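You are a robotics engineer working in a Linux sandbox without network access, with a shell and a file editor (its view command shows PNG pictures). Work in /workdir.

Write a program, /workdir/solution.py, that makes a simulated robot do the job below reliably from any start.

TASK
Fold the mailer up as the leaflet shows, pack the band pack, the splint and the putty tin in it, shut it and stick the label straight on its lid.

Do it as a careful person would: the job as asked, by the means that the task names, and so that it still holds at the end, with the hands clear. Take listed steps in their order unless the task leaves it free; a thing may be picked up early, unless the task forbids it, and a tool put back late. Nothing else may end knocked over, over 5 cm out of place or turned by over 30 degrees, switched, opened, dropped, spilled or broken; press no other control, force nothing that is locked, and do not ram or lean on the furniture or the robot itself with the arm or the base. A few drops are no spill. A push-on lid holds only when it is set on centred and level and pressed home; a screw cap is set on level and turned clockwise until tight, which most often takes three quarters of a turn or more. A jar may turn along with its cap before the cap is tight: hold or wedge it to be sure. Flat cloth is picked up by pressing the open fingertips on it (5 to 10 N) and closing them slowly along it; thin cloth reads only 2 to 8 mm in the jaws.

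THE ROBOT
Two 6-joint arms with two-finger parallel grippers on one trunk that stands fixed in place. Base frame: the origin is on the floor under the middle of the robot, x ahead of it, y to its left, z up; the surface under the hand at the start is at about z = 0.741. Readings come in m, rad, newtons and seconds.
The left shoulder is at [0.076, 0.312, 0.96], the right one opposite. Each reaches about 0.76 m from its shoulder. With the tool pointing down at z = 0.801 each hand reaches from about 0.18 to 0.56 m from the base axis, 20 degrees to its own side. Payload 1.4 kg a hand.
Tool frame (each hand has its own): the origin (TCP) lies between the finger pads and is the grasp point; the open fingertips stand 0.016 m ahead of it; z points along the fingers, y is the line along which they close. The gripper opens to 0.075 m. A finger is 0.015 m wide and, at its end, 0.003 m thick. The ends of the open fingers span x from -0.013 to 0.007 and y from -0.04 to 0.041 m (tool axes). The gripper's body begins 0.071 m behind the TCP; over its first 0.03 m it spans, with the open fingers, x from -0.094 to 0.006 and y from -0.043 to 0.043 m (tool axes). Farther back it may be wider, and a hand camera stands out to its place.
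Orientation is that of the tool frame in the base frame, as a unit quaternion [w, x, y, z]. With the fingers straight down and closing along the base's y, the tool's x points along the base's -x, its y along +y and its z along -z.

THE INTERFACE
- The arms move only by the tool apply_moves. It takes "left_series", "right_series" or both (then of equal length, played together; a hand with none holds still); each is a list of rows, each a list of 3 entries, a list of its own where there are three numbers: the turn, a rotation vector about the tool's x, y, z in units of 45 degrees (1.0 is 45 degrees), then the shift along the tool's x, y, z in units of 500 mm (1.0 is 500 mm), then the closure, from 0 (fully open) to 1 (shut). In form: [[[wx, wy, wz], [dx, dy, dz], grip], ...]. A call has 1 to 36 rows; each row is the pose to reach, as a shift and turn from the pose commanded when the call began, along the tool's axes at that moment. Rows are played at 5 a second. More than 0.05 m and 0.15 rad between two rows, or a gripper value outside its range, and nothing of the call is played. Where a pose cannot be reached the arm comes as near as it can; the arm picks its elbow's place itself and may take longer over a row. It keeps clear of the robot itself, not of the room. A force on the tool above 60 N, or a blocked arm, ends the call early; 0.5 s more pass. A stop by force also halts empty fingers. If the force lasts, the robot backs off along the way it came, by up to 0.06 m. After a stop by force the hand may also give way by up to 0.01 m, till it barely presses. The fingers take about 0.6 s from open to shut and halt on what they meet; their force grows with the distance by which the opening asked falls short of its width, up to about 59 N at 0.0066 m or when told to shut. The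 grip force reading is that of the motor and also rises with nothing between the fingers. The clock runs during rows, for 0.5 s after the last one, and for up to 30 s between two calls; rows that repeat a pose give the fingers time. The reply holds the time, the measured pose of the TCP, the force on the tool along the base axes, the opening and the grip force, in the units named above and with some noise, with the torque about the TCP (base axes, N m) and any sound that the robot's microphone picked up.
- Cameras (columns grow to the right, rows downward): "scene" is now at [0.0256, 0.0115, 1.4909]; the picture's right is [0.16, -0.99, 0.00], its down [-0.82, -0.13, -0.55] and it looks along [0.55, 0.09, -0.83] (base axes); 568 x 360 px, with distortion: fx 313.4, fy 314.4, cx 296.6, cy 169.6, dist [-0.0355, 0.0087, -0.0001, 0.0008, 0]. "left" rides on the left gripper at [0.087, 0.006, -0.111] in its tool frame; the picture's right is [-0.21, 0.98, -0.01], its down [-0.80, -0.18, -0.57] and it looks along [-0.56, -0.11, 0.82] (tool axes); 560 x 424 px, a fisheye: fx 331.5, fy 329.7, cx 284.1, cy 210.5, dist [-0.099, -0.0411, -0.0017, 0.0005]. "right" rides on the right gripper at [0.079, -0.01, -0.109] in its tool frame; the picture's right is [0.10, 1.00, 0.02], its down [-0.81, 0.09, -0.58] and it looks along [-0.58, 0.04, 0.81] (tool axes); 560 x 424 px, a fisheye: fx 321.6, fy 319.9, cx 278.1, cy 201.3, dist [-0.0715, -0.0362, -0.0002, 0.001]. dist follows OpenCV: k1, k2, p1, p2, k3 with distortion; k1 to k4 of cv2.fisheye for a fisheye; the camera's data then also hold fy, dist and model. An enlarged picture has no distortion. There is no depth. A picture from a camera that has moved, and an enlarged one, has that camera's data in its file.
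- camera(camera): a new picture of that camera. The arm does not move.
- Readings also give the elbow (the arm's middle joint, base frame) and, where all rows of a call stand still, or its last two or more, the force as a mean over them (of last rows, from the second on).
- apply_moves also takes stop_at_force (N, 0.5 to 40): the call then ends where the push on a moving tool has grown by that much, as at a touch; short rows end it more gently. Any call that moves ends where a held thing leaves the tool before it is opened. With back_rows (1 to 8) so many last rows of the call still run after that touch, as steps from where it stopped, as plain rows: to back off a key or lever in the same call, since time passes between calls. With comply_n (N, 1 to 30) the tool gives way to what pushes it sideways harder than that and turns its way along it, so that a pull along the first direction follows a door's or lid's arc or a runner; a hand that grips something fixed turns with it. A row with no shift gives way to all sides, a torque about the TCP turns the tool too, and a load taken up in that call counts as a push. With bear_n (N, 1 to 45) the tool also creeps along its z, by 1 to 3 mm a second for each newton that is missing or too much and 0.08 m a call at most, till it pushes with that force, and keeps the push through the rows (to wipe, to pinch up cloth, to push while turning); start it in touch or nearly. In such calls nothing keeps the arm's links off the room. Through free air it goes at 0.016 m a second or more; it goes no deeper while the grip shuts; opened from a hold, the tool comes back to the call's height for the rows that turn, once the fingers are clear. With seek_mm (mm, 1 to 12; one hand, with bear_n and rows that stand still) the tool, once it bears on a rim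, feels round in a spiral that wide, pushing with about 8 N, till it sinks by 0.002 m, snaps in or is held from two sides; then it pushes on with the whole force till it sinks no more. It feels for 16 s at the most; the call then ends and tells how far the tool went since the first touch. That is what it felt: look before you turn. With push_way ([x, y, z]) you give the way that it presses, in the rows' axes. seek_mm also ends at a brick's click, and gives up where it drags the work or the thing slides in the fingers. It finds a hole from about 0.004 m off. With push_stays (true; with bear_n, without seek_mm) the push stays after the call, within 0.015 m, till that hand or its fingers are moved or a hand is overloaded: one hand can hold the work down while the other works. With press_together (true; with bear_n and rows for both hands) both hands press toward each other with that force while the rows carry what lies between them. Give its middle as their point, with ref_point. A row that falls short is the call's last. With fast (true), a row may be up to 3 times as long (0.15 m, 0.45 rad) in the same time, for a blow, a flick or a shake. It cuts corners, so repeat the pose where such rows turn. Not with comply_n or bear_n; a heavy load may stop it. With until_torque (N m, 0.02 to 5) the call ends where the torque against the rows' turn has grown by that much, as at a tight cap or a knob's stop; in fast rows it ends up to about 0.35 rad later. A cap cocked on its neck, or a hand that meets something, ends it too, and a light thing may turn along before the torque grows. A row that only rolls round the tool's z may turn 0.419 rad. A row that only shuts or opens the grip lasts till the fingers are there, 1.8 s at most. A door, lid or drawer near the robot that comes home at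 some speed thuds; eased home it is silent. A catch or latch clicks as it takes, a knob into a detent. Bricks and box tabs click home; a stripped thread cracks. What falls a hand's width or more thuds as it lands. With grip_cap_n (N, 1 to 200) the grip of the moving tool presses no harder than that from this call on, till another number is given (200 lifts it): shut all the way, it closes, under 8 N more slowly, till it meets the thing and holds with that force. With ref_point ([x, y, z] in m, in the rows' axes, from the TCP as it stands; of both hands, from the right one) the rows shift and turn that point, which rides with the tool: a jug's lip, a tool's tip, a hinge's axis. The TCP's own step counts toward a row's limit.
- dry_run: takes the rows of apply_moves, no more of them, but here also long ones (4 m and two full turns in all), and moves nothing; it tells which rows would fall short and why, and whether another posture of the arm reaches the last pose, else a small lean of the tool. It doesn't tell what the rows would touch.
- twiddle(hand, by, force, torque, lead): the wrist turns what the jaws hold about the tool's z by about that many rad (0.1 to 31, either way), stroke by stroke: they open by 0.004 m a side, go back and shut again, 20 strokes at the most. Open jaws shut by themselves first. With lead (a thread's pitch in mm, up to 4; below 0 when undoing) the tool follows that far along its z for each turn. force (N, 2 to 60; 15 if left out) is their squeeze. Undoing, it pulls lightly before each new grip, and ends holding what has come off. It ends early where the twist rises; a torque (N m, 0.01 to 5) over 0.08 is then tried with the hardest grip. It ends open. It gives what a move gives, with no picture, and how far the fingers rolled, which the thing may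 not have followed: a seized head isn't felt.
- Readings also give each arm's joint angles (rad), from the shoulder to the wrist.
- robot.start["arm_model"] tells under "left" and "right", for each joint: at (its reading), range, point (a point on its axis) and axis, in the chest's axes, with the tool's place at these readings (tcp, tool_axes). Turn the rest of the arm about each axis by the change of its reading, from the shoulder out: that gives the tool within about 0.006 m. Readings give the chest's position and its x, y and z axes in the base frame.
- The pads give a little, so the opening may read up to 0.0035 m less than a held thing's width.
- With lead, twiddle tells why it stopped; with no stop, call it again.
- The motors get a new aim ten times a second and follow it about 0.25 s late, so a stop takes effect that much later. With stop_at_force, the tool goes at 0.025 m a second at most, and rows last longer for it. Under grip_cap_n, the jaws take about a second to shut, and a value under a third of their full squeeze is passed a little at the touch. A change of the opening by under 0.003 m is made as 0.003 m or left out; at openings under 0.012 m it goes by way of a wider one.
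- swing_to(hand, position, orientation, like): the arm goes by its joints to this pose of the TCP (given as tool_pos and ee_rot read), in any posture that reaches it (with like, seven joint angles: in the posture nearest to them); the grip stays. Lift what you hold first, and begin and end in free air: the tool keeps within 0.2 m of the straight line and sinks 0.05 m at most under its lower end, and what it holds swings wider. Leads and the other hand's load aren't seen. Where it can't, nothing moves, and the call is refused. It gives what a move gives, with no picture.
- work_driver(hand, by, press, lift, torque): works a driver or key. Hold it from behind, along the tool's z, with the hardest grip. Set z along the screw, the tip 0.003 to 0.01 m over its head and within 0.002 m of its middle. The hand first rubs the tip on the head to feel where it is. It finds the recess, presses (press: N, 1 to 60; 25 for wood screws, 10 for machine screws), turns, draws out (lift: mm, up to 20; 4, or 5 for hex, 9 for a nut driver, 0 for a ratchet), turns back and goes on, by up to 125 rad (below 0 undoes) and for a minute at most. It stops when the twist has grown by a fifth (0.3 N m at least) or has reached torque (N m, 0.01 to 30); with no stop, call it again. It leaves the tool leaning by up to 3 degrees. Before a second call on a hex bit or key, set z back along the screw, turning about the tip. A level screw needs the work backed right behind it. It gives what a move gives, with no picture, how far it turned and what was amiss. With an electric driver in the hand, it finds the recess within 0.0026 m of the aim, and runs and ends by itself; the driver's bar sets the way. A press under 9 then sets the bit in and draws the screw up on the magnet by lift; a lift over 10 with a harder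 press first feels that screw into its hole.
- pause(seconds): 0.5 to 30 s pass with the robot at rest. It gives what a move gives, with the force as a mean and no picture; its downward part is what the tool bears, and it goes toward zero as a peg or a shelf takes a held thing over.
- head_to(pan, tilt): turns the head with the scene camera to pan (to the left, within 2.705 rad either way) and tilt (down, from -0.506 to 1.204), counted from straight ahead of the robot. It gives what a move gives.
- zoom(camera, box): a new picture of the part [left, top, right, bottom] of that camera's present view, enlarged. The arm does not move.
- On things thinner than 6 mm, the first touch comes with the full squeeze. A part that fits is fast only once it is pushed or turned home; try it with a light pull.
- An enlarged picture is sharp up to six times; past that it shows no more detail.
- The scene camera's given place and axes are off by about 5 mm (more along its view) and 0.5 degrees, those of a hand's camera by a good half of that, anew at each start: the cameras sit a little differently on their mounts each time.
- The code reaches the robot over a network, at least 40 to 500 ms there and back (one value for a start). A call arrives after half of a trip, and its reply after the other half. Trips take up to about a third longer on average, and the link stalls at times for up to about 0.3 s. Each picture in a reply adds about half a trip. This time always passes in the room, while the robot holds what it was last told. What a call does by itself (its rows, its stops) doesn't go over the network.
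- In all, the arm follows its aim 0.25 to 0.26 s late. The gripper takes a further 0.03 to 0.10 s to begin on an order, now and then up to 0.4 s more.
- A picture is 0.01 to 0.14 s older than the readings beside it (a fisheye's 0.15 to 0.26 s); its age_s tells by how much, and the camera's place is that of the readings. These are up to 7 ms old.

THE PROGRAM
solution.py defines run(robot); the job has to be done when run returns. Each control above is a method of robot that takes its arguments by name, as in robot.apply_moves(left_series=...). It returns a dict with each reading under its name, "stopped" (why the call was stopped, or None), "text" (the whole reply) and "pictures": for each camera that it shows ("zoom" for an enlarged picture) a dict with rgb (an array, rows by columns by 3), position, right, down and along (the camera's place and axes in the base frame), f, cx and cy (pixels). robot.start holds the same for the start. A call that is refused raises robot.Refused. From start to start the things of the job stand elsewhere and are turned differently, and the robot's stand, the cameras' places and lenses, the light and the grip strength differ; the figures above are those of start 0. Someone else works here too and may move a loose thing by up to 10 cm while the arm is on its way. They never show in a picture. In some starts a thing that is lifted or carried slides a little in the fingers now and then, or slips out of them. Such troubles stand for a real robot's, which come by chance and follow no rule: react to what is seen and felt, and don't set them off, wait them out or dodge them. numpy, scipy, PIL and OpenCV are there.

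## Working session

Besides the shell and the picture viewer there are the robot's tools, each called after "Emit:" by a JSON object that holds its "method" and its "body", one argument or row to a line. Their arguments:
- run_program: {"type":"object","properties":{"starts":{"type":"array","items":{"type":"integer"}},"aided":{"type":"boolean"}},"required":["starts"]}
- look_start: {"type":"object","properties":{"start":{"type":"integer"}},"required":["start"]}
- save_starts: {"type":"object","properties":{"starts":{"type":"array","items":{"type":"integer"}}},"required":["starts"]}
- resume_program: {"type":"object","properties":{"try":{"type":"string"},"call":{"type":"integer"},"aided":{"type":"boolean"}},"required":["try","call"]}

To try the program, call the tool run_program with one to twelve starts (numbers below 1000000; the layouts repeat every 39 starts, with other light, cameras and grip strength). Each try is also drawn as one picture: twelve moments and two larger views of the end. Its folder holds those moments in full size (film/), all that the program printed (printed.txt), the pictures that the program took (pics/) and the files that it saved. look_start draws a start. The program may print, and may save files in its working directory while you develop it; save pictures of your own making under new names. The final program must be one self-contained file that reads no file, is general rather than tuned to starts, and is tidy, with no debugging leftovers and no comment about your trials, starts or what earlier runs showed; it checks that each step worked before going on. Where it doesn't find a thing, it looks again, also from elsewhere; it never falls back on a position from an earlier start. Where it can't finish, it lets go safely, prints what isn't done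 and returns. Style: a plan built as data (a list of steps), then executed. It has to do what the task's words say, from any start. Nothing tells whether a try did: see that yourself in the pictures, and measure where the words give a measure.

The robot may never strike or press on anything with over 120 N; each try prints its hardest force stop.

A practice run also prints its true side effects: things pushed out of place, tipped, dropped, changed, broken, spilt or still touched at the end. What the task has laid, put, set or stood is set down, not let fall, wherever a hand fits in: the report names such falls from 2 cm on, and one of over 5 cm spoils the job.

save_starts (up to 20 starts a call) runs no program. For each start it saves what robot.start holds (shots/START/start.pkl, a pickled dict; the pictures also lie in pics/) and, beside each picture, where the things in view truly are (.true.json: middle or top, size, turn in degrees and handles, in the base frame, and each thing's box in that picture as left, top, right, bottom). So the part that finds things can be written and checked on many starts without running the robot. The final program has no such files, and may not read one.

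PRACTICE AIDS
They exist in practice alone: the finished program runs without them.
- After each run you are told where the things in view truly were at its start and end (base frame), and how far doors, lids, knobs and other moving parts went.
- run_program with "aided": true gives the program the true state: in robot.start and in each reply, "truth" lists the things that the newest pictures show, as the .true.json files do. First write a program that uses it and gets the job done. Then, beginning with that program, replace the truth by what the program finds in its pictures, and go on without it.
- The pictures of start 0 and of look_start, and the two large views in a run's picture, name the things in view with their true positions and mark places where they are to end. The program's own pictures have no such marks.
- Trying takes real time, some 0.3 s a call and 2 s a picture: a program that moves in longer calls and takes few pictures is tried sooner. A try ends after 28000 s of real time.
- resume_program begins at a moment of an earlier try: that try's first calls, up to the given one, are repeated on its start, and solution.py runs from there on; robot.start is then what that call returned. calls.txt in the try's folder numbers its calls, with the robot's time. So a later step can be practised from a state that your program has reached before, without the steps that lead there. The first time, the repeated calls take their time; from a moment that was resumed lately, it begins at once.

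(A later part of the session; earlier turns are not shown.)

```bash
cd /workdir; cat src/fold.py
```

```text
# ---------------------------------------------------------------- strokes that fold

LEANS = (42, 30, 18, 8)
BACK_EARS = ("left back ear", "right back ear")


def side_of(panel):
    return SIDE[panel.split()[0]]


def ear_prising(ear, push):
    """Stops that raise a flat ear: a finger lands beside its edge, pushes on it and takes it up by friction."""
    out = side_of(ear) * EX
    hinge, crease, tilts = 100 * out + 87 * EY, np.cross(out, EZ), np.tile(np.arange(-42, 43, 7), 2)
    # The pad's lowest corner has to lead: else it is a ramp that rides over the card.
    turns = (rot(np.outer(np.sign(tilts), EZ) * -9 * DEG) @ rot(-crease * 12 * DEG) @ rot(np.outer(tilts, out) * DEG)
             @ np.repeat([axes(-EZ, crease), axes(-EZ, -crease)], len(tilts) // 2, 0))

    def stop(angle, reach, push=0.0, up=0.0, height=0.0, speed=0.08):
        return touch(hinge + rot(crease * angle * DEG) @ out * reach + EZ * height, EZ, lambda _: (tilts / 40) ** 2,
                     out, turns, closure=0, force=up * EZ - push * rot(crease * 0.7 * angle * DEG) @ out,
                     without=(ear,), speed=speed, grasps=np.arange(len(turns)))

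    return ([stop(0, 65, height=18), stop(0, 65), stop(0, 65, 0, -4), stop(0, 58, 7, -4, speed=0.035),
             stop(0, 58, push, -2, speed=0.04), stop(0, 58, push, 0, speed=0.02)]
            + [stop(angle, 58, push, min(1.5, angle / 8), speed=0.01 + angle / 2000) for angle in range(8, 41, 8)]
            + [stop(32, 59, speed=0.15), stop(25, 75)])


def by_handle(hand, handle, angles, opening=0, along=20):
    """A stop that pinches a raised ear, or the standing front wall so far from its middle (mm), or is about to.

    Fingers that are open wide can come at an ear more steeply than it stands.
    """
    if handle == "front":
        spot, ways = (SIDE[hand] * along, -98), 90 + SIDE[hand] * np.arange(-10, 61, 10)
        bends = np.clip((88, 82), min(88, angles[handle]), angles[handle] + 14)
    else:
        spot, ways = (side_of(handle) * 134, 88), 90 + side_of(handle) * np.arange(50, 131, 10)
        bends = np.clip((57, 69) if opening > 44 else (45, 57, 69), 42, max(42, angles[handle] + opening / 2 - 8) if opening else 90)
    return astride(handle, *spot, angles, bends, ways, closure=closure_for(opening), speed=0.05)


def tipping(hand, handle, crease, angles):
    """Stops that take the mailer by a handle and bend a crease whose far side stays on the table."""
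    lying, last = ("floor", 15) if crease == PANELS[handle][0] else (crease, 2)
    return pinching([by_handle(hand, handle, {**angles, crease: angle, "lying": lying}, 0 if angle else 44, 40)
                     for angle in (0, 10, 20, 30, *np.linspace(40 if handle == "front" else 46, last, 6))])


def crease_push(panel, angles, radius, length=200):
    """About the force that holds a panel at its angle, at a distance (mm) from a crease of some length."""
    return folded(angles)[panel][:3, 2] * (0.45 + 0.006 * angles[panel]) * length / radius


def eased(stops):
    """The same stops backwards, with the push fading out."""
    return [replace(stop, force=np.array(stop.force) * share)
            for stop, share in zip(stops[::-1], np.linspace(0.7, 0, len(stops)))]


def back_lifting(ear, angles):
    """Stops that lift one end of the mailer by its ear, bend that flat again and turn the back wall up by it."""
    s, far, now = side_of(ear), OTHER[ear.split()[0]], angles["back"]

    def stop(tilt, angle, *bends):
        then = {**angles, **side_angles(far, 0, tilt), "back": angle, "lying": f"{far} inner"}
        return astride(ear, s * 134, 90, then, bends, 90 + s * np.arange(75, 101, 5), closure=closure_for(0 if tilt else 44))

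    return pinching([stop(*station) for station in (
        (0, now, 42), (10, now, 25, 35), (22, now, 0, 10), (33, now, -14), (42, now, -26), (36, 25, -5, 5), (30, 50, 0, 8),
        (30, 75, 0, 8), (30, 102, 0, 8), (25, 78, 0, 8), (16, 58, 5), (8, 48, 9))])


def back_pressing(hand, now, over):
    """Stops that bend the standing back wall far over with shut fingers, so that it springs back upright."""
    def stop(angle, off=0):
        angles = {"back": angle, "lid": min(2, 1.9 * (155 - angle))}  # the lid comes to lie on the front wall
        x, y = np.interp(angle, (55, 100), (80, 25)), np.interp(angle, (45, 90, 135), (185, 150, 134))
        return behind("lid", SIDE[hand] * x, y, angles, near(2, (-SIDE[hand], 0, -1), 75), off, speed=0.05,
                      force=crease_push("back", angles, y - 62) * np.clip((angle - now) / 50, 0, 1),
                      without=(f"{hand} wing",) if angle < 80 else ())

    way = [stop(now, 25)] + [stop(angle) for angle in np.linspace(now, over, 6)]
    return way + eased([stop(92, 28)] + [stop(angle) for angle in np.linspace(92, over, 5)[:-1]])


def leaning(out, lean, skews=(-12, 0, 12)):
    """Orientations whose fingers close across a crease and lean outward from it, with their costs."""
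    crease, tilts = np.cross(out, EZ), np.tile(np.arange(-56, 57, 8), 2)
    turns = (rot(-crease * lean * DEG) @ rot(np.outer(tilts, out) * DEG)
             @ np.repeat([axes(-EZ, crease), axes(-EZ, -crease)], len(tilts) // 2, 0))
    return (np.vstack([rot(EZ * skew * DEG) @ turns for skew in skews]),
            np.concatenate([(tilts / 45) ** 2 + abs(skew) / 30 for skew in skews]))


def rearing(panel, edge, out, way, back, lean, length, depth):
    """Stops that put a leaning finger under the raised edge of a panel and take it through a list of creases.

    back: the creases on the way back, as the card follows the finger. length: of the crease; depth: of the finger, in mm.
    """
    crease, (turns, costs) = np.cross(out, EZ), leaning(out, lean)
    costs += ((42 - lean) / 45) ** 2

    def stop(angles, off=0.0, high=0.0):
        place, slope = folded(angles)[panel], sum(angles.values())
        point = apply(place, np.array([*edge, 0]) * MM) / MM - depth * rot(crease * max(slope, 90 - lean) * DEG) @ out
        point = np.maximum(point, (-np.inf, -np.inf, 1)) + off * out + high * EZ
        rise = min(90 - slope, lean + 12) * DEG
        size = (0.45 + 0.006 * max(angles.values())) * length / np.interp(slope + lean, (70, 90), (40, 46))
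        size *= np.clip((slope - sum(way[0].values())) / 20, 0, 1) / math.sin(slope * DEG + rise)
        return touch(point, EZ if slope < 40 else -place[:3, 2], lambda _: costs, out, turns, angles=angles,
                     force=size * (EZ * math.sin(rise) - out * math.cos(rise)), without=tuple(angles), speed=0.05,
                     closure=closure_for(np.interp(slope, (60, 120), (75, 23 + depth))))

    clear = depth * math.sin(lean * DEG)
    return ([stop(way[0], clear + 14, 22), stop(way[0], clear + 8)] + [stop(angles) for angles in way]
            + eased([stop(back[-1], 20, 5)] + [stop(angles) for angles in back[::-1]]))


def front_turning(x, now, over, lean):
    way, back = np.linspace(now, over, 9), np.linspace(over, 0.62 * (over - 8), 5)[1:]
    return rearing("front", (x, -124.5), -EY, *([{"front": a} for a in part] for part in (way, back)), lean, 200, 17)


def ear_turning(ear, angles, over):
    """Stops that swing an ear far into the box with shut fingers."""
    hand, wall, _ = ear.split()
    now = angles[ear]

    def stop(angle, off=0):
        then = {**angles, ear: angle}
        y = np.interp(angle, (0, 70, 130), (73, 79, 71)) * (1 if wall == "back" else -1)
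        return behind(ear, SIDE[hand] * 146, y, then, near(2, (-SIDE[hand], 0.2, -1.2), 60),
                      off, force=crease_push(ear, then, 46, 57) * np.clip((angle - now) / 50, 0, 1), speed=0.05)

    way = [stop(now, 16)] + [stop(angle) for angle in np.linspace(now, over, 7)]
    return way + eased([stop(75, 20)] + [stop(angle) for angle in np.linspace(75, over, 5)[:-1]])


def ear_pressing(ear, angles):
    """Stops that set shut fingertips across an ear's top edge and draw it down to the floor: its wall stands upright."""
    hand, wall, _ = ear.split()
    turns = TURNS[(np.abs(TURNS[:, 0, 0]) > 0.75) & (np.abs(TURNS[:, 2, 0]) < 0.2) & (TURNS[:, 2, 2] < -0.5)]

    def stop(angle, high=0.0, press=0.0):
        place = folded({**angles, wall: angle})[ear]
        point = apply(place, np.array([SIDE[hand] * 125, 120 if wall == "back" else -120, 1.5]) * MM) / MM
        return touch(point + high * EZ, EZ, both(near(2, -EZ, 70), near(0, EX, 45, True)), None, turns, angles={wall: angle}, force=-press * EZ,
                     without=(ear,), speed=0.04, grasps=np.arange(len(turns)))

    now = angles[wall]
    return [stop(now, 22), stop(now, 0, 2), stop(now, 0, 6), stop(92, 0, 8), stop(88, 3), stop(86, 25)]


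def side_panels(hand):
    return tuple(f"{hand} {name}" for name in ("outer", "top", "inner", "front ear", "back ear"))


def side_angles(hand, outer, rolled):
    """The creases of a side wall whose inner part is rolled so far."""
    top = np.interp(rolled, (0, 55, 100, 150, 180), (0, 38, 70, 85, 85))
    return dict(zip(side_panels(hand), (outer, top, rolled - top)))


def side_rolling(hand, y, angles):
    """Stops that roll the inner wall over with one finger, while the other bears up the outer wall."""
    s, outer, inner = SIDE[hand], f"{hand} outer", f"{hand} inner"
    now = np.minimum([angles[outer], rolled(angles, hand)], (84, 135))

    def stop(raised, rolled, off=0):
        then = {**side_angles(hand, raised, rolled), "back": 93}
        places = folded(then)
        high, radius = np.interp(rolled, (100, 150), (48, 26)), np.interp(raised + rolled, (110, 190, 240), (36, 48, 46))
        point = apply(places[inner], np.array([s * (173.1 + radius), y, -off]) * MM) / MM
        span = point - apply(places[outer], np.array([s * (103.2 + high), y, 0]) * MM) / MM
        turns, costs = leaning(s * EX, min(50, math.atan2(span[2], -s * span[0]) / DEG), (0,))
        share = np.clip((raised - now[0]) / (88 - now[0]), 0, 1)
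        return touch(point, -places[inner][:3, 2], lambda _: costs, -s * EX, turns, angles=then, speed=0.04,
                     closure=closure_for(min(66, np.linalg.norm(span) + off)), without=side_panels(hand),
                     force=-share * np.array([s * np.interp(rolled, (100, 150), (1.2, 2.6)), 0,
                                              np.interp(raised + rolled, (110, 180), (0, 3.2))]))

    upright = 88, np.clip(now[1], 100, 140)
    way = [*np.linspace(now, upright, 4), *np.linspace(upright, (89, 150), 4)[1:]]
    return [stop(*now, 20)] + [stop(*pair) for pair in way]


def side_seating(hand, *stations):
    """Stops with the jaws astride the rolled wall, so far down that the palm can press on its ridge."""
    s, turns = SIDE[hand], axes((0.04 * SIDE[hand], 0.71, -0.7), (0.03 * SIDE[hand], -1, -1))[None]
    return [touch((s * x, y, z), -s * EX, None, -s * EX, turns, angles={**side_angles(hand, 90, 180), "back": 92}, speed=0.05,
                  closure=closure_for(opening), without=side_panels(hand) + ("tuck",), force=(s * push, 0.15 * press, -press),
                  at=PALM if press > 5 else TIP) for x, y, z, opening, push, press in stations]


def side_raising(hand, angles, lean):
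    outer, roll = angles[f"{hand} outer"], rolled(angles, hand)
    way = [(outer, roll), *np.linspace((outer + 10, roll + 10), (86, roll + 25), 5), (88, 70)]
    back = np.linspace((88, 60), (46, 36), 4)
    return rearing(f"{hand} inner", (SIDE[hand] * 233.7, 0), SIDE[hand] * EX,
                   *([side_angles(hand, *pair) for pair in part] for part in (way, back)), lean, 75, 28)


# ---------------------------------------------------------------- steps that fold

def bend_over(bench, stroke, dwell=8):
    """Plays a stroke, staying a while before its last five stops, so that the crease takes the bend."""
    bench.play(stroke[:-5])
    bench.settle(stroke[:-5])
    bench.rig.wait(dwell)
    bench.play(stroke[-5:])
    bench.angles.update(stroke.stops[-1].angles)


def handle_of(bench):
    return "front" if bench.angles["front"] > 45 else max(BACK_EARS, key=bench.angles.get)


def begin_at_ear(bench, ears, stops_for):
    """Pins the back wall down and begins the best stroke that either hand can make at one of these ears."""
    found = []
    for ear, hand in product(ears, HANDS):
        beside = apply(bench.mailer, np.array([side_of(ear) * 172, 87, 0]) * MM)
        spots = [(-side_of(ear) * x, 90) for x in (40, 60, 80)]
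        if bench.inland(beside) > 0.01 and distances(*bench.things.values())[cells(beside)] > 0.03:
            with contextlib.suppress(Trouble):
                stroke = bench.plan(hand, *stops_for(ear))
                bench.pinning(spots, stroke, press=25)
                found.append((stroke.cost + (hand not in ear), spots, stroke))
    if not found:
        raise Trouble("no hand can get at an ear")
    _, spots, stroke = min(found, key=lambda entry: entry[0])
    bench.hold(spots, stroke, press=25)
    return bench.begin(stroke)


def prise_ear(bench, attempt):
    stroke = begin_at_ear(bench, BACK_EARS, lambda ear: [ear_prising(ear, 7 + attempt % 3)])
    bench.angles[stroke.stops[0].without[0]] = 18
    bench.play(stroke[:-2])
    bench.rig.wait(2)
    bench.play(stroke[-2:])


def raise_ear(bench, attempt):
    ear = max(BACK_EARS, key=bench.angles.get)
    way, back = ([{ear: angle} for angle in np.linspace(*part)] for part in ((bench.angles[ear], 72, 5), (66, 40, 4)))
    choices = [rearing(ear, (side_of(ear) * 157, 87), side_of(ear) * EX, way, back, lean, 57, 17) for lean in LEANS]
    bend_over(bench, begin_at_ear(bench, [ear], lambda _: choices), 3)


def crease_wall(bench, attempt, wall, spots):
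    """Gives a flat wall its first bend by the mailer's handle, so that a finger can get under it."""
    handle = handle_of(bench)
    hand = OTHER[wall.split()[0]] if handle == "front" else handle.split()[0]
    stroke = bench.plan(hand, tipping(hand, handle, wall, bench.angles))
    bench.hold([(-SIDE[hand] * x, y) for x, y in spots], stroke, press=20)
    with bench.pinch(stroke) as rest:
        bench.angles[wall] = 12
        bench.play(rest[:-5])
        bench.rig.wait(4)
        bench.play(rest[-5:])


def raise_front(bench, attempt, over):
    stroke = bench.plan("left", *(front_turning(-32, bench.angles["front"], over + 5 * bool(attempt), lean) for lean in LEANS))
    bench.hold([(x, 25) for x in (20, 40, 60, 120)], stroke, press=27)
    bend_over(bench, bench.begin(stroke))


def lift_back(bench, attempt):
    ear = max(BACK_EARS, key=bench.angles.get)
    hand = ear.split()[0]
    stroke = bench.plan(hand, back_lifting(ear, bench.angles))
    bench.hold([(-SIDE[hand] * x, y) for x, y in ((198, -15), (210, -30))], stroke)
    with bench.pinch(stroke) as rest:
        bench.angles.update({ear: 1, "back": 48, **side_angles(OTHER[hand], 1, 10)})
        for part in (rest[:4], rest[4:8]):
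            bench.play(part)
            bench.rig.wait(5)
        bench.play(rest[8:])


def raise_back(bench, attempt):
    stroke = bench.plan("left", back_pressing("left", bench.angles["back"], 161 + 5 * bool(attempt)))
    bench.hold([(135, -15), (150, -15)], stroke, press=27)
    bend_over(bench, bench.begin(stroke))


def fold_ear(bench, attempt, ear):
    hand = ear.split()[0]
    stroke = bench.plan(hand, ear_turning(ear, bench.angles, 142))
    bench.hold([(-SIDE[hand] * x, 0) for x in (30, 55, 75)], stroke, press=14)
    bend_over(bench, bench.begin(stroke), 5)


def raise_side(bench, attempt, hand):
    stroke = bench.plan(hand, *(side_raising(hand, bench.angles, lean) for lean in LEANS))
    bench.hold([(-SIDE[hand] * x, 0) for x in (25, 45)], stroke, press=18)
    bend_over(bench, bench.begin(stroke), 5)


def stand_walls(bench):
    """Draws sagging front and back walls upright by their ears, which else stand too high for the side walls."""
    sagging = [wall for wall in ("front", "back") if bench.angles[wall] < 84.5 and "left side" not in bench.achieved]
    for wall in sagging:
        stroke = bench.plan("right", ear_pressing(f"right {wall} ear", bench.angles))
        bench.play(bench.begin(stroke)[:-2])
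        bench.rig.wait(3)
        bench.play(stroke[-2:])
        bench.angles[wall] = 86
    if sagging:
        bench.step_back()
        find_mailer(bench)


def seat_side(bench, hand):
    """Nips the rolled wall flat, keeps it so with a light grip and presses on its ridge ever harder, till its tabs click."""
    rig = bench.rig
    for presses in ((1, 10, 16, 20, 24, 28), (1, 18, 26, 32, 38)):
        for press, stop in zip(presses, side_seating(hand, *((100, 23, 17, 0, 0, press) for press in presses))):
            bench.play(Stroke(hand, [stop], bench.mailer @ stop.poses))
            for _ in range(5 if press == 1 else 0):
                for cap, seconds in ((200, 2), (5, 0.5)):
                    rig.grip(hand, 1, grip_cap_n=cap)
                    rig.wait(seconds)
                if bench.arms[hand].opening < 10 * MM:
                    break
            if "click" in rig.heard or bench.arms[hand].opening > 13 * MM:
                return


def clamp_front(bench, stroke):
    """Holds the tray down by its front wall, for the other hand's stroke."""
    hand, angles = OTHER[stroke.hand], bench.angles
    grasps = [astride("front", SIDE[hand] * x, -96, angles, [angles["front"]], 90 + SIDE[hand] * np.arange(0, 51, 10))
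              for x in (0, 20, 40, 55, 68)]
    bench.clamp(hand, bench.holding_pose(hand, either(pinching(grasps)), [stroke], 18), 18)


def lock_side(bench, attempt, hand):
    stand_walls(bench)
    way_in = side_seating(hand, (89, 21, 20, 31, -1, 4), (95, 22, 18, 19, 1, 1), (100, 23, 18, 0, 2, 1))
    way_out = side_seating(hand, (100, 23, 19, 9, 0, 0), (95, 23, 19, 18, 1, 0), (82, 20, 30, 44, 0, 0), (78, 12, 100, 70, 0, 0))
    stroke = bench.plan(hand, side_rolling(hand, 16, bench.angles) + way_in + way_out)
    if f"{OTHER[hand]} side" in bench.achieved:
        clamp_front(bench, stroke)
    else:
        bench.hold([(-SIDE[hand] * x, y) for x in (25, 45, 10) for y in (0, 25)], stroke, press=18)
    bench.rig.heard = ""
    try:
        bench.play(bench.begin(stroke)[:-len(way_out)])
        with contextlib.suppress(Trouble):
            seat_side(bench, hand)
        bench.play(stroke[-len(way_out):])
        bench.rig.grip(hand, stroke.stops[-1].closure, grip_cap_n=200)
    finally:
        bench.seen.update(side_angles(hand, 52, 105))
        bench.angles.update(side_angles(hand, 90, 178))
        if "click" in bench.rig.heard:
            bench.achieved.add(f"{hand} side")
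```

```bash
cd /workdir; cat src/look.py; cat exp/m5.py; cat r.sh b.sh
```

```text
# ---------------------------------------------------------------- looking

HEAD_POSES = ((0.05, 1.0), (0.5, 0.9), (-0.45, 0.9))


class Eyes:
    """The head camera, with what is known of the error in its given pose."""

    def __init__(self, rig):
        self.rig, self.correction, self.head, self.whole = rig, np.eye(4), None, None

    def corrected(self, reply, camera):
        view = View(reply["pictures"][camera])
        view.pose = view.given @ self.correction
        return view

    def turn(self, head):
        if head != self.head:
            self.head = head
            self.rig.note(self.rig.robot.head_to(pan=head[0], tilt=head[1]))
            self.rig.wait()
            self.overview()

    def overview(self):
        self.whole = self.corrected(self.rig.robot.camera(camera="scene"), "scene")
        return self.whole

    def close_up(self, point, half_width, half_height):
        """An enlarged view that shows so many metres round a point."""
        whole = self.whole
        half = np.minimum(whole.focal * (half_width, half_height) / apply(inverse(whole.pose), point)[2], whole.size / 2 - 1)
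        middle = np.clip(whole.project(point), half, whole.size - half)
        box = [int(v) for v in (*(middle - half), *(middle + half))]
        return self.corrected(self.rig.robot.zoom(camera="scene", box=box), "zoom")

    def search(self, what, find):
        """Calls find() with the head turned this way and that till it gives something."""
        for head in HEAD_POSES:
            self.turn(head)
            with contextlib.suppress(Trouble):
                if (found := find()) is not None:
                    return found
        raise Trouble(f"the {what} is not to be seen")


def find_blank(bench):
    """Finds the flat blank, and by its known shape the table's height and the head camera's tilt."""
    eyes = bench.eyes

    def find():
        eyes.correction = np.eye(4)
        fit = MailerFit(eyes.overview(), bench.mailer[2, 3])
        guess = fit.unpack(fit.locate(fit.state(bench.mailer, bench.angles), range(0, 360, 10)))[0]
        view = eyes.close_up(apply(guess, HUB), 0.33, 0.26)
        x, agree = fit_outline(view, greenness(view.rgb),
                               lambda x: apply(about(view.given[:3, 3], (-x[4], -x[5], 0)) @ level(*x[:4]), BLANK_OUTLINE),
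                               np.array([*guess[:3, 3], yaw_of(guess), 0, 0]), np.array([0.02, 0.02, 0.015, 0.05, 0.01, 0.01]),
                               (14, 8, 5, 3, 2))
        return (x, view) if agree[apply(level(*x[:4]), BLANK_OUTLINE[0])[:, 0] > IN_SIGHT].mean() > 0.7 else None

    x, view = eyes.search("mailer", find)
    bench.mailer = level(*x[:4])
    eyes.correction = inverse(view.given) @ about(view.given[:3, 3], (x[4], x[5], 0)) @ view.given
    eyes.whole.pose = eyes.whole.given @ eyes.correction
    bench.table_hue = table_hue(eyes.whole, x[2])
    bench.edge = near_edge(eyes.whole, x[2], bench.table_hue, x[:3])


def find_mailer(bench):
    """Measures the mailer's place and creases."""
    eyes, height = bench.eyes, bench.mailer[2, 3]
    middle, half = ((0, 0.025, 0.09), (0.25, 0.18)) if "right side" in bench.achieved else (HUB, (0.33, 0.26))
    guesses = [bench.seen] + [bench.angles] * (bench.angles != bench.seen)

    def find():
        mailer = bench.mailer
        for turns in ((-30, -15, 0, 15, 30), range(0, 360, 15)):
            fit = MailerFit(eyes.close_up(apply(mailer, middle), *half), height, bench.locked_creases())
            mailer, angles, cover = fit.track(mailer, guesses, turns)
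            if angles["lid"] > LOWERED and "right side" in bench.achieved:
                angles["lid"] = lid_angle(fit.view, mailer)
                angles["tuck"] = 100 if angles["lid"] > 60 else 72
            if cover > 0.86:
                return mailer, angles
            whole = MailerFit(eyes.overview(), height)
            mailer = whole.unpack(whole.locate(whole.state(mailer, bench.seen), [0]))[0]
        return (mailer, angles) if cover > 0.75 else None

    mailer, bench.seen = eyes.search("mailer", find)
    bench.shift(mailer)
    bench.angles = dict(bench.seen)


def item_near(bench, name, spot):
    """Measures a thing if it shows in a close view of a spot; else gives None."""
    height = bench.mailer[2, 3]
    for _ in range(2):
        view = bench.eyes.close_up(spot, 0.13, 0.1)
        spot = next(spot_item(view, name, height), None)
        if spot is None:
            break
        if view.inside(view.project(spot), 100):
            on_card = panel_at(apply(inverse(bench.mailer), spot)) == 0
            if item := fit_item(view, name, spot, height + CARD * on_card, bench.table_hue):
                bench.put(name, item)
            return item
    return None


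def find_item(bench, name):
    eyes, height = bench.eyes, bench.mailer[2, 3]

    def spots():
        if name in bench.items:
            yield bench.items[name].place[:3, 3]
        yield from spot_item(eyes.overview(), name, height)
        for y in (0.33, -0.33):
            yield from spot_item(eyes.close_up(np.array([0.45, y, height]), 0.37, 0.3), name, height)

    eyes.search(name, lambda: next(filter(None, (item_near(bench, name, spot) for spot in spots())), None))


def glance_at_items(bench):
    for name in loose_items(bench):
        with contextlib.suppress(Trouble):
            find_item(bench, name)


def hand_view(bench, hand):
    bench.rig.wait()
    arm, view = bench.arms[hand], View(bench.rig.robot.camera(camera=hand)["pictures"][hand])
    view.pose = arm.at @ arm.camera_mount()
    return view


def has_moved(bench, hand, name):
    """Whether the camera of a hand above a thing shows its print only somewhere else, which is then noted."""
    item = bench.items[name]
    offsets = [apply(inverse(item.place), spot) * (1, 1, 0) for spot in spot_item(hand_view(bench, hand), name, item.place[2, 3])]
    if not offsets or any(np.all(np.abs(offset) < item.size / 2 + 8 * MM) for offset in offsets):
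        return False
    bench.put(name, replace(item, place=item.place @ pose(None, min(offsets, key=np.linalg.norm))))
    return True


def find_label(bench):
    def find():
        guess = spot_label(bench.eyes.overview(), bench.mailer[2, 3], bench.table_hue)
        return None if guess is None else fit_label(bench.eyes.close_up(guess[:3, 3], 0.12, 0.1), guess)

    bench.label = bench.eyes.search("label", find)
    bench.things["feeder"] = box_points(bench.label @ FEEDER_FOOT, FEEDER)
    bench.things["glue"] = box_points(bench.label @ pose(None, (0, -0.04, -0.03)), np.array([0.15, 0.05, 0.045]))


def survey(bench, attempt):
    """Finds all that is on the table."""
    bench.step_back()
    find_blank(bench)
    find_label(bench)
    for name in ITEMS:
        find_item(bench, name)
    bench.eyes.turn(HEAD_POSES[0])
    bench.things["leaflet"] = standing_things(bench.eyes.whole, bench.mailer[2, 3],
                                              [*bench.things.values(), *(apply(bench.mailer, panel[3]) for panel in PANELS.values())])
    bench.achieved.add("survey")


def viewpoints(bench, hand, count):
    """Tool poses, as unlike as can be, from which a hand's camera sees the flat blank."""
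    looks = TURNS @ bench.arms[hand].mount[:3, 2]
    turns, looks = TURNS[looks[:, 2] < -0.65], looks[looks[:, 2] < -0.65]
    T = pose(turns, apply(bench.mailer, HUB / 2) + 0.12 * looks / looks[:, 2:] + bench.random.normal(0, 0.025, looks.shape) * (1, 1, 0.5))
    q, reach = solve_arm(hand, T)
    usable = (reach > 0.12) & (T[:, 2, 2] < -0.45) & (bench.room(hand).clearance(T, 0) > 0.035)
    if usable.sum() < count:
        raise Trouble(f"the {hand} hand cannot get over the blank")
    T, q = T[usable], q[usable]
    chosen = [np.argmin(np.linalg.norm(q - solve_arm(hand, PARKED[hand])[0], axis=1))]
    while len(chosen) < count:
        chosen.append(np.argmax(np.linalg.norm(q[:, None] - q[chosen], axis=2).min(1)))
    return T[chosen[:1] + sorted(chosen[1:], key=lambda k: q[k, 5])]


def camera_over_blank(view, mailer):
    """The true pose of a hand's camera that sees the flat blank, or None."""
    teal, red, outline = tealness(view.rgb), view.rgb[..., 0], apply(mailer, BLANK_OUTLINE)
    table = greenness(view.rgb) < -0.1 * red - 3
    if table.mean() < 0.02:
        return None
    fingers = cv2.erode(((teal < 0.3) & (red < 0.5 * np.median(red[table]))).astype(np.uint8), np.ones((5, 5)))
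    hidden = np.where(cv2.dilate(fingers, np.ones((11, 11))) > 0, np.float32(np.nan), np.float32(0))
    flanks, teal = outline[0] + np.multiply.outer((-7, 7), outline[1] - outline[0]), teal + hidden
    turns = np.stack(np.meshgrid(*[np.linspace(-8, 8, 9) * DEG] * 3), -1).reshape(-1, 3)
    view.pose = max(view.pose @ pose(rot(turns)), key=lambda T: np.nansum(-np.diff(sample(teal, view.project(flanks, T)), axis=0)))
    place, agreeing = fit_camera(view, greenness(view.rgb) + hidden, outline, (0.04, 0.015), (24, 16, 10, 6, 4, 3))
    return place if agreeing > 110 else None


def calibrate(bench, attempt, hand):
    """Learns how a hand's true pose differs from the read one, from its camera's views of the flat blank."""
    arm, mailer, seen = bench.arms[hand], bench.mailer, []

    def misses(x):
        q, cameras = (np.array(part) for part in zip(*seen))
        errors = Arm.USUAL + x * Arm.SPREAD
        off = inverse(cameras @ inverse(arm.camera_mount(errors))) @ arm.true_at(q, gravity_torques(hand, q), errors)
        return np.concatenate([off[:, :3, 3].ravel() / 0.0008, rotvec(off[:, :3, :3]).ravel() / 0.004, x])

    arm.errors = Arm.USUAL
    for T in viewpoints(bench, hand, 10):
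        bench.travel(hand, T, 0)
        if (camera := camera_over_blank(hand_view(bench, hand), mailer)) is not None:
            seen.append((solve_arm(hand, arm.read)[0], camera))
            fit = least_squares(misses, np.zeros(len(Arm.USUAL)), loss="soft_l1", f_scale=2)
            arm.errors = Arm.USUAL + fit.x * Arm.SPREAD
    bench.step_back()
    find_mailer(bench)
    if len(seen) >= 7 and np.percentile(np.abs(fit.fun), 85) < 2.5 + attempt and gap(mailer, bench.mailer)[0] < 2 * MM:
        bench.achieved.add(f"{hand} hand")
def tell(b,tag):
    shot(b,(0,0,60),.13);T=TRUE_ANGLES
    log(f" {tag}: tip{b.tip('left')} F{b.mailer[:3,:3].T@b.arms['left'].force}",*(SHORT[n]+' %.1f'%T[n]+'?'*(n not in FRESH) for n in ('lid','tuck','back','front','left wing','right wing') if n in T),re.findall(r'[^.\n]*(?:click|thud|sound)[^.\n]*',b.rig.heard)[:2]);b.rig.heard=''
def go(b):
    UNTIL.append('shut the lid');b.attempts.clear()
    for s in PLAN:
        if 'wing' in s.what and 'fold' in s.what: s.goal=78
    execute(b,PLAN)
    tell(b,'before');ON=[1]
    @wrapped(Bench,'play')
    def _(old,b,st,**k):
        if not ON: return old(b,st,**k)
        for i in range(len(st.stops)):
            old(b,st[i:i+1],**k);T=TRUE_ANGLES
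            log('S %.0f/%.0f'%(st.stops[i].angles['lid'],st.stops[i].angles['tuck']),apply(inverse(b.mailer)@st.poses[i],TIP)*1e3,b.tip('left'),'o%.0f/%.0f'%((1-st.stops[i].closure)*75,b.arms['left'].opening*1e3),b.mailer[:3,:3].T@(np.array(TRUTH['mailer']['centre'])-b.mailer[:3,3])*1e3,T['lid'],T['tuck'])
    shut_lid(b,0);ON.clear();b.step_back();find_mailer(b);tell(b,'after')
    VERB[0]=1;stick_label(b,0);return
    for k in range(3):
        st=b.plan('left',lid_pressing(b.angles));b.play(b.begin(st)[:-2]);b.rig.wait(20 if k==1 else 2);b.play(st[-2:]);b.rig.wait(2);tell(b,'pressed')
# sh r.sh RUN CALL EXP : builds a resuming solution.py
cd /workdir; sh b.sh $3; python3 tools/res.py $1 $2 >> solution.py; python3 -m py_compile solution.py
cd /workdir; cat src/core.py src/blank.py src/sight.py src/survey.py src/motion.py src/look.py src/work.py src/fold.py src/pack.py src/slide.py src/shut.py src/label.py src/plan.py > clean.py
if [ "$1" = clean ]; then cp clean.py solution.py; else cat clean.py exp/dev.py ${1:+exp/$1.py} > solution.py; fi; python3 -m py_compile solution.py
```

```bash
cd /workdir; cat src/motion.py
```

```text
# ---------------------------------------------------------------- keeping clear

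FULL_OPENING = 75 * MM
DRAWN_BACK = pose(None, -0.055 * EZ)


def arm_balls(hand, q):
    """Balls that cover an arm from its upper arm to its wrist: centres and radii."""
    _, points, lines = forward(hand, q)
    shoulder, elbow, knuckle, wrist = (points[..., j, :] for j in (1, 2, 3, 4))
    crook = elbow + 0.055 * unit(np.cross(knuckle - elbow, lines[..., 2, :]))
    centres = [wrist - 0.01 * lines[..., 4, :], wrist - 0.07 * lines[..., 4, :], knuckle]
    centres += [knuckle + (crook - knuckle) * s for s in (0.25, 0.5, 0.75, 1)] + [elbow, (shoulder + 2 * elbow) / 3]
    return np.stack(centres, -2), np.array([44, 46, 54, 40, 40, 45, 50, 58, 52]) * MM


def gripper_balls(T, closure):
    half = (1 - closure) * FULL_OPENING / 2 / MM
    balls = [(-44, 0, -115, 40), (86, 0, -122, 20), (50, 0, -122, 12), (15, 0, -122, 12)]
    for s in (-1, 1):
        balls += [(x, s * max(20, half + 10), -70, 33) for x in (-15, -72)]
        balls += [(-20, s * half, -32, 28), (-3, s * half, 2, 14)]
    balls = np.array(balls) * MM
    return apply(T, balls[:, :3]), balls[:, 3]


def whole_arm(hand, T, closure):
    """Balls for an arm and its gripper at one or more poses, in one list."""
    T = np.reshape(T, (-1, 4, 4))
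    (a, ra), (b, rb) = arm_balls(hand, solve_arm(hand, T)[0]), gripper_balls(T, closure)
    return np.concatenate([a, b], 1).reshape(-1, 3), np.tile(np.concatenate([ra, rb]), len(T))


def from_gripper(x, y, z, closure):
    """Roughly how far points in the tool's frame are from the gripper, all in mm."""
    half = (1 - closure) * FULL_OPENING / 2 / MM
    out, ahead, wide = np.abs(y) - half, z - 16, np.abs(x + 44) - 51
    finger = np.maximum.reduce([-out, out - 27, 0.94 * (out - 2.5) + 0.35 * ahead, wide, ahead, -66 - z,
                                0.79 * ahead - 0.61 * (x + 7)])
    plate = np.maximum.reduce([wide, np.abs(y) - 43, np.abs(z + 76) - 14])
    motor = np.maximum(np.sqrt((x + 47) ** 2 + y ** 2) - 34, np.abs(z + 120) - 35)
    camera = np.sqrt((x - np.clip(x, -20, 86)) ** 2 + y ** 2 + (z + 122) ** 2) - np.clip(x / 4, 8, 20)
    return np.minimum.reduce([finger, plate, motor, camera]), np.sqrt(x ** 2 + out ** 2 + ahead ** 2)


def nearest(centres, radii, points, reach=0.0):
    """For each set of balls, its least distance from points (or from balls with the radii in reach)."""
    flat, points = centres.reshape(-1, 3).astype(np.float32), points.astype(np.float32)
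    squares = (flat ** 2).sum(1)[:, None] - 2 * flat @ points.T + (points ** 2).sum(1)
    least = (np.sqrt(np.maximum(squares, 0)) - np.float32(reach)).min(1)
    return (least.reshape(centres.shape[:2]) - radii).min(1)


class Room:
    """What one arm has to keep clear of: the table, points of things, the other arm and the robot's trunk."""

    def __init__(self, arm, table, points, other):
        self.arm, self.hand, self.load, self.table, self.points, self.other = arm, arm.hand, arm.load, table, points, other

    def from_other_arm(self, T, closure):
        (arm, arm_radii), (tool, tool_radii) = arm_balls(self.hand, solve_arm(self.hand, T)[0]), gripper_balls(T, closure)
        return nearest(np.concatenate([arm, tool], 1), np.concatenate([arm_radii, tool_radii]), *self.other)

    def from_robot(self, T, closure):
        """The least gap to the other arm and the trunk. The robot guards its trunk by the poses that it reads."""
        q = self.arm.read_joints(T)
        parts = np.concatenate([apply(forward(self.hand, q)[0], np.array([(-44, 0, -85), (86, 0, -122)]) * MM),
                                arm_balls(self.hand, q)[0][:, [0, 2, 3, 4]]], 1)
        trunk = np.maximum(parts[..., 0] - (0.225, 0.182, 0.185, 0.205, 0.2, 0.195), parts[..., 2] - 0.96).min(1)
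        return np.minimum(self.from_other_arm(T, closure), trunk) - self.arm.wariness

    def clearance(self, T, closure, touching=False):
        """The least gap at each pose. A touching tool is forgiven what is close to its fingertips."""
        arm, arm_radii = arm_balls(self.hand, solve_arm(self.hand, T)[0])
        half = (1 - closure) * FULL_OPENING / 2 / MM
        corners = [(x, s * y, z) for x in (7, -95) for s in (-1, 1) for y, z in ((half + 27, -50), (43, -66))]
        corners += [(104, 0, -118), (90, 0, -104)] + ([] if touching else [(0, -half, 17), (0, half, 17)])
        gaps = np.minimum(apply(T, np.array(corners) * MM)[..., 2].min(1), (arm[..., 2] - arm_radii).min(1))
        gaps -= self.table + CARD
        gaps = np.minimum(gaps, self.from_robot(T, closure))
        left = np.flatnonzero(gaps > -0.02) if len(self.points) else []
        for first in range(0, len(left), 100):
            some = left[first:first + 100]
            back = inverse(T[some]).astype(np.float32) / np.float32(MM)
            x, y, z = np.moveaxis(back[:, :3, :3] @ self.points.T.astype(np.float32) + back[:, :3, 3:], 1, 0)
            away, from_tips = from_gripper(x, y, z, closure)
            if touching:
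                away += np.maximum(0, 16 - 0.3 * from_tips)
            gaps[some] = np.minimum.reduce([gaps[some], away.min(1) * MM,
                                            nearest(arm[some, :6], arm_radii[:6], self.points)])
        if self.load and len(self.points) and not touching:
            gaps = np.minimum(gaps, nearest(T[:, None, :3, 3], self.load, self.points))
        return gaps

    def route(self, start, goal, closure, random):
        """Joint vectors of a free way between two poses."""
        ends = np.array([start, goal])
        end_joints, end_gaps = solve_arm(self.hand, ends)[0], self.clearance(ends, closure)
        weights = np.array([0.4, 0.4, 0.3, 0.2, 0.2, 0.12])

        def free(a, b, margin):
            q = np.linspace(a, b, 3 + int(np.linalg.norm((b - a) * weights) / 0.012))
            off_ends = np.linalg.norm((q[:, None] - end_joints) * weights, axis=2)
            wanted = np.minimum(margin, (end_gaps - 0.002 + 0.08 * off_ends).min(1))
            return np.all(self.clearance(forward(self.hand, q)[0], closure) >= wanted)

        if free(*end_joints, 0.015):
            return end_joints
        for count, spread, margin in ((60, 0.05, 0.015), (200, 0.09, 0.015), (300, 0.04, 0.008), (400, 0.1, 0.004)):
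            shares = np.clip(random.uniform(-0.5, 1.5, (count, 1)), 0, 1)
            T = forward(self.hand, end_joints[0] + shares * (end_joints[1] - end_joints[0]))[0]
            T[:, :3, 3] += (random.normal(0, 0.5, (count, 3)) + random.uniform(0, 2.5, (count, 1)) * EZ
                            - random.uniform(0, 1.5, (count, 1)) * T[:, :3, 2]) * spread
            T[:, :3, :3] = T[:, :3, :3] @ rot(random.normal(0, 2 * spread, (count, 3)))
            q, room = solve_arm(self.hand, T)
            nodes = np.vstack([end_joints, q[(room > 0.05) & (self.clearance(T, closure) > margin)]])
            lengths = np.linalg.norm((nodes[:, None] - nodes) * weights, axis=2) + 0.01
            lengths[0, 1] = lengths[1, 0] = 0
            tried = set()
            for _ in range(150):
                before = dijkstra(lengths, indices=1, return_predecessors=True)[1]
                if before[0] < 0:
                    break
                way = [0]
                while way[-1] != 1:
                    way.append(before[way[-1]])
                for a, b in zip(way, way[1:]):
                    if (a, b) not in tried and not free(nodes[a], nodes[b], margin):
                        lengths[a, b] = lengths[b, a] = 0
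                        for node in {a, b} - {0, 1}:
                            lengths[node] *= 1.15
                            lengths[:, node] *= 1.15
                        break
                    tried.add((a, b))
                else:
                    return nodes[way]
        raise Trouble(f"the {self.hand} hand has no free way")


def _turns():
    """Tool orientations spread over all that point down or sideways."""
    turns = []
    for tilt, count in ((0, 1), (12, 8), (24, 12), (35, 16), (45, 24), (54, 24), (66, 24), (78, 24), (90, 24)):
        for lean in np.arange(count) * 2 * math.pi / count:
            tip_over = rot(tilt * DEG * np.array([math.cos(lean), math.sin(lean), 0]))
            turns += [tip_over @ rot(EZ * heading * DEG) @ axes(-EZ, EX) for heading in range(0, 360, 15)]
    return np.array(turns)


TURNS = _turns()


@dataclass
class Stop:
    """A station of a stroke: the tool poses that would do there, in the work's frame, and what each costs."""

    poses: np.ndarray
    costs: np.ndarray
    angles: dict = field(default_factory=dict)  # the mailer's creases by then
    force: tuple = (0, 0, 0)  # to push with
    at: tuple = TIP  # the point of the tool that pushes
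    without: tuple = ()  # what may be brushed
    closure: float = 1.0
    speed: float = 0.07  # of the way to it
    grasps: np.ndarray = None  # for each pose, the number of its grasp: that stays the same from stop to stop
    draws_back: bool = False  # whether the open fingers have to come or go along their own line here
    swing: float = 42  # how far the tool may turn on the way to it


def closure_for(opening):
    return 1 - opening * MM / FULL_OPENING


def touch(point, normal=None, like=None, finger=None, turns=TURNS, **more):
    """A stop with the fingertips at a point (mm), lying on a surface with this normal.

    like gives each orientation a cost. Of open fingers, the one that lies toward finger is meant.
    """
    costs = like(turns) if like else np.zeros(len(turns))
    turns, costs = turns[np.isfinite(costs)], costs[np.isfinite(costs)]
    place, thickness = np.asarray(point) * MM - turns @ TIP, 2.5 * MM
    if finger is not None:
        thickness /= 2
        half = (1 - more["closure"]) * FULL_OPENING / 2 + thickness
        place -= turns[:, :, 1] * (half * np.sign(turns[:, :, 1] @ finger))[:, None]
    if normal is not None:
        place += np.outer(np.abs(normal @ turns) @ [8 * MM, thickness, 0], normal)
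    return Stop(pose(turns, place), costs, **more)


def either(stops, dislike=1.0):
    """One stop with the poses of several; the earlier ones are liked better."""
    return replace(stops[0], grasps=None, poses=np.vstack([stop.poses for stop in stops]),
                   costs=np.concatenate([stop.costs + dislike * k for k, stop in enumerate(stops)]))


def pinching(stops):
    return [replace(stop, draws_back=k in (0, len(stops) - 1)) for k, stop in enumerate(stops)]


def near(axis, way, degrees, both_ways=False):
    """A liking for orientations with a tool axis (0, 1, 2) along a way, or either way; none beyond so many degrees."""
    def cost(turns):
        cosine = turns[:, :, axis] @ unit(way)
        off = np.arccos(np.clip(np.abs(cosine) if both_ways else cosine, -1, 1)) / (degrees * DEG)
        return np.where(off < 1, off ** 2, np.inf)
    return cost


def both(*likings):
    return lambda turns: sum(liking(turns) for liking in likings)


def plan_stroke(frame, stops, rooms):
    """A pose for each stop, such that the arm stays in reach, keeps clear and turns little; with their cost."""
    trail, total, last, last_grasps = [], None, None, None
    for stop, room in zip(stops, rooms):
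        T = frame @ stop.poses
        q, reach = solve_arm(room.hand, T)
        cost = stop.costs + 0.1 * q[:, 4] ** 4 + 6 * np.minimum(0, SIDE[room.hand] * T[:, 1, 2]) ** 2
        if np.any(stop.force):
            pushed = pushing(room.hand, T, frame[:3, :3] @ stop.force, stop.at)
            reach = np.minimum(reach, solve_arm(room.hand, pushed)[1])
            cost += (gap(T, pushed)[0] / 0.12) ** 2
        cost += np.where(reach > 0.04, (np.maximum(0, 0.3 - reach) / 0.2) ** 2, np.inf)
        kept = np.flatnonzero(np.isfinite(cost))
        before = np.zeros(len(kept), int)
        if last is not None and len(kept):
            cosine = (T[kept, :3, :3].reshape(-1, 9) @ last.reshape(-1, 9).T - 1) / 2
            ways = np.where(cosine > math.cos(stop.swing * DEG), 8 * (1 - cosine) * (42 / stop.swing) ** 2 + total, np.inf)
            if stop.grasps is not None and last_grasps is not None:
                ways[stop.grasps[kept, None] != last_grasps] = np.inf
            cost[kept] += ways.min(1)
            before, kept = ways.argmin(1)[np.isfinite(cost[kept])], kept[np.isfinite(cost[kept])]
        gaps = room.clearance(T[kept], stop.closure, touching=True) if len(kept) else np.zeros(0)
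        if stop.draws_back and len(kept):
            gaps = np.minimum(gaps, room.clearance(T[kept] @ DRAWN_BACK, closure_for(44), touching=True))
        if np.any(stop.force) and len(kept):
            gaps = np.minimum(gaps, room.from_robot(pushed[kept], stop.closure))
        cost = cost[kept] + (np.maximum(0, 0.014 - gaps) / 0.006) ** 2
        best = [k for k in np.argsort(cost)[:500] if gaps[k] > 0]
        if not best:
            lack = "no room" if len(kept) else "no reach"
            raise Trouble(f"the {room.hand} hand has {lack} at stop {len(trail)} of its stroke")
        total, chosen = cost[best], kept[best]
        last, last_grasps = T[chosen, :3, :3], None if stop.grasps is None else stop.grasps[chosen]
        trail.append((T[chosen], before[best]))
    poses, k = [], 0
    for T, before in reversed(trail):
        poses.append(T[k])
        k = before[k]
    return np.array(poses[::-1]), float(total[0])


# ---------------------------------------------------------------- moving

class Arm:
    """One arm: what it was told, what it reads, and how its true pose differs from the read one."""

    # wrist zeros, turn and shift of the base, sag of four joints, play of two, turn and shift of the camera
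    USUAL = np.array([0] * 9 + [0.0005, 0.0002, 0.0005, 0.0003, 0.0025, 0.0015] + [0] * 6, float)
    SPREAD = np.array([0.04] * 3 + [0.011] * 3 + [0.009] * 3 + [0.0003, 0.0003, 0.002, 0.001, 0.0015, 0.001]
                      + [0.005] * 3 + [0.003] * 3)

    def __init__(self, hand, start):
        self.hand = hand
        self.errors = self.USUAL
        self.load = 0.0  # radius of what it carries
        self.wariness = 0.0  # a wider berth for the robot itself, after it has balked
        self.update(start)
        self.closure = float(np.clip(1 - self.opening / FULL_OPENING, 0, 1))
        self.told = self.sent = self.read
        self.trend = np.zeros(6)
        self.mount = inverse(self.read) @ View(start["pictures"][hand]).given

    def update(self, reply):
        self.read = read_pose(reply, self.hand)
        self.opening = reply[self.hand + "_opening"]
        self.force = np.array(reply[self.hand + "_contact_force"])

    def send(self, read):
        """The pose to send for a wanted reading: each joint is led by as much as its friction holds it back."""
        before, q = solve_arm(self.hand, np.array([self.told, read]))[0]
        self.trend = np.clip(self.trend + (q - before) / 0.004, -1, 1)
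        led = forward(self.hand, q + JOINT_LAG * self.trend)[0]
        self.told, self.sent = read, blend(self.sent, led, 1 / max(1, *np.divide(gap(self.sent, led), (0.049, 0.147))))
        return self.sent

    @staticmethod
    def _bend(torques, errors):
        bend = np.zeros_like(torques)
        bend[..., 3:] += errors[:3]
        bend[..., 1:5] += errors[9:13] * torques[..., 1:5]
        bend[..., 3:5] += errors[13:15] * np.tanh(torques[..., 3:5] / 0.1)
        return bend

    def _base(self, errors):
        return pose(None, errors[6:9]) @ about(ARM_BASE[self.hand], errors[3:6])

    def true_at(self, q, torques, errors):
        return self._base(errors) @ forward(self.hand, q + self._bend(torques, errors))[0]

    def to_true(self, read):
        q = solve_arm(self.hand, read)[0]
        return self.true_at(q, gravity_torques(self.hand, q), self.errors)

    def read_joints(self, true):
        q = solve_arm(self.hand, inverse(self._base(self.errors)) @ true)[0]
        return np.clip(q - self._bend(gravity_torques(self.hand, q), self.errors), JOINT_LOW + 0.02, JOINT_HIGH - 0.02)

    def to_read(self, true):
        return forward(self.hand, self.read_joints(true))[0]

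    def camera_mount(self, errors=None):
        errors = self.errors if errors is None else errors
        return self.mount @ pose(rot(errors[15:18]), errors[18:21])

    @property
    def at(self):
        return self.to_true(self.read)

    @property
    def aim(self):
        return self.to_true(self.told)


class Rig:
    """The robot, moved by true poses of its tools."""

    def __init__(self, robot):
        self.robot = robot
        self.arms = {hand: Arm(hand, robot.start) for hand in HANDS}
        self.reply = robot.start
        self.heard = ""

    def note(self, reply):
        self.reply = reply
        self.heard += reply["text"]
        for arm in self.arms.values():
            arm.update(reply)
        return reply

    def wait(self, seconds=0.5):
        self.note(self.robot.pause(seconds=seconds))

    def come_to_rest(self, hand):
        """After a stop, makes the commanded pose known again: it becomes the one that is read."""
        arm, read = self.arms[hand], self.arms[hand].read
        with contextlib.suppress(self.robot.Refused):
            self.note(self.robot.swing_to(hand=hand, position=read[:3, 3].tolist(), orientation=quaternion(read),
                                          like=reading_from_joints(hand, solve_arm(hand, read)[0])))
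        arm.told = arm.sent = read

    def move(self, paths, speed=0.1, **options):
        """Plays paths of equal length together: {hand: [pose or (pose, closure), ...]}."""
        return self.play(self.rows_along({hand: [(self.arms[hand].to_read(goal[0]), goal[1]) if isinstance(goal, tuple)
                                                 else (self.arms[hand].to_read(goal), None) for goal in path]
                                          for hand, path in paths.items()}, speed), **options)

    def rows_along(self, paths, speed):
        rows = {hand: [] for hand in paths}
        last = {hand: (self.arms[hand].told, self.arms[hand].closure) for hand in paths}
        for goals, pace in zip(zip(*paths.values()), np.broadcast_to(speed, len(next(iter(paths.values()))))):
            goals = {hand: (T, last[hand][1] if closure is None else closure) for hand, (T, closure) in zip(paths, goals)}
            gaps = np.array([gap(last[hand][0], goals[hand][0]) for hand in paths])
            count = max(1, math.ceil(5 * np.max(gaps / [pace, 0.5]) - 0.05))
            shares = np.arange(1, count + 1) / count
            for hand in paths:
                (A, a), (B, b) = last[hand], goals[hand]
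                rows[hand] += zip(blend(A, B, shares), a + (b - a) * shares)
            last = goals
        return rows

    def follow(self, hand, joints, closure):
        """Goes through joint vectors as briskly as rows allow; the fingers move half way."""
        q = np.vstack([np.linspace(a, b, 200) for a, b in zip(joints, joints[1:])])
        T = forward(hand, q)[0]
        shifts, turns = gap(T[:-1], T[1:])
        rows = np.cumsum(np.maximum(shifts / 0.033, turns / 0.105))
        count = max(1, math.ceil(rows[-1]))
        chosen = np.searchsorted(rows, rows[-1] * np.arange(1, count + 1) / count - 1e-9) + 1
        closures = [self.arms[hand].closure] * (count // 2) + [closure] * count
        return self.play({hand: list(zip(self.arms[hand].to_read(T[chosen]), closures))})

    def play(self, rows, slips=4, **options):
        """Plays rows of read poses and closures; tells whether all were played to the full.

        Card that only brushes both fingers stops the robot like a lost thing: so many such slips are passed over.
        """
        total = len(next(iter(rows.values())))
        size = math.ceil(total / math.ceil(total / 36))
        for first in range(0, total, size):
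            series, before = {}, {hand: dict(vars(self.arms[hand])) for hand in rows}
            for hand, steps in rows.items():
                arm, steps = self.arms[hand], steps[first:first + size]
                moves = inverse(arm.sent) @ np.array([arm.send(T) for T, _ in steps])
                series[hand + "_series"] = [[(rotvec(T[:3, :3]) / (45 * DEG)).tolist(), (T[:3, 3] / 0.5).tolist(),
                                             float(np.clip(closure, 0, 1))] for T, (_, closure) in zip(moves, steps)]
                arm.closure = steps[-1][1]
            try:
                reply = self.note(self.robot.apply_moves(**series, **options))
            except self.robot.Refused as refusal:
                for hand in rows:
                    vars(self.arms[hand]).update(before[hand])
                raise Trouble(f"a move was refused: {refusal}") from refusal
            if not reply["stopped"] and "out of reach" not in reply["text"]:
                continue
            for arm in self.arms.values():
                arm.wariness += 0.008 * bool(re.search("would meet|near the", reply["text"]) and arm.wariness < 0.02)
            wanted = {hand: [(arm.told, arm.closure)] for hand, arm in self.arms.items()}
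            slipped = re.search(r"row (\d+).*left the tool", reply["text"])
            for hand in HANDS if slipped else rows:
                if reply["stopped"] or f"{hand} hand out of reach" in reply["text"]:
                    self.come_to_rest(hand)
            if not (slipped and slips):
                return False
            rest = {hand: steps[min(first + int(slipped[1]), total) - 1:] for hand, steps in rows.items()}
            wanted.update({hand: steps[:1] for hand, steps in rest.items()})
            return self.play(self.rows_along(wanted, 0.16), slips - 1) and self.play(rest, slips - 1, **options)
        return True

    def grip(self, hand, closure, **options):
        return self.play({hand: [(self.arms[hand].told, closure)] * 2}, **options)

    def release(self, hand, closure):
        """Opens the fingers and only then lifts the cap on their force, as they are slow to begin."""
        self.grip(hand, closure)
        self.grip(hand, closure, grip_cap_n=200)
```

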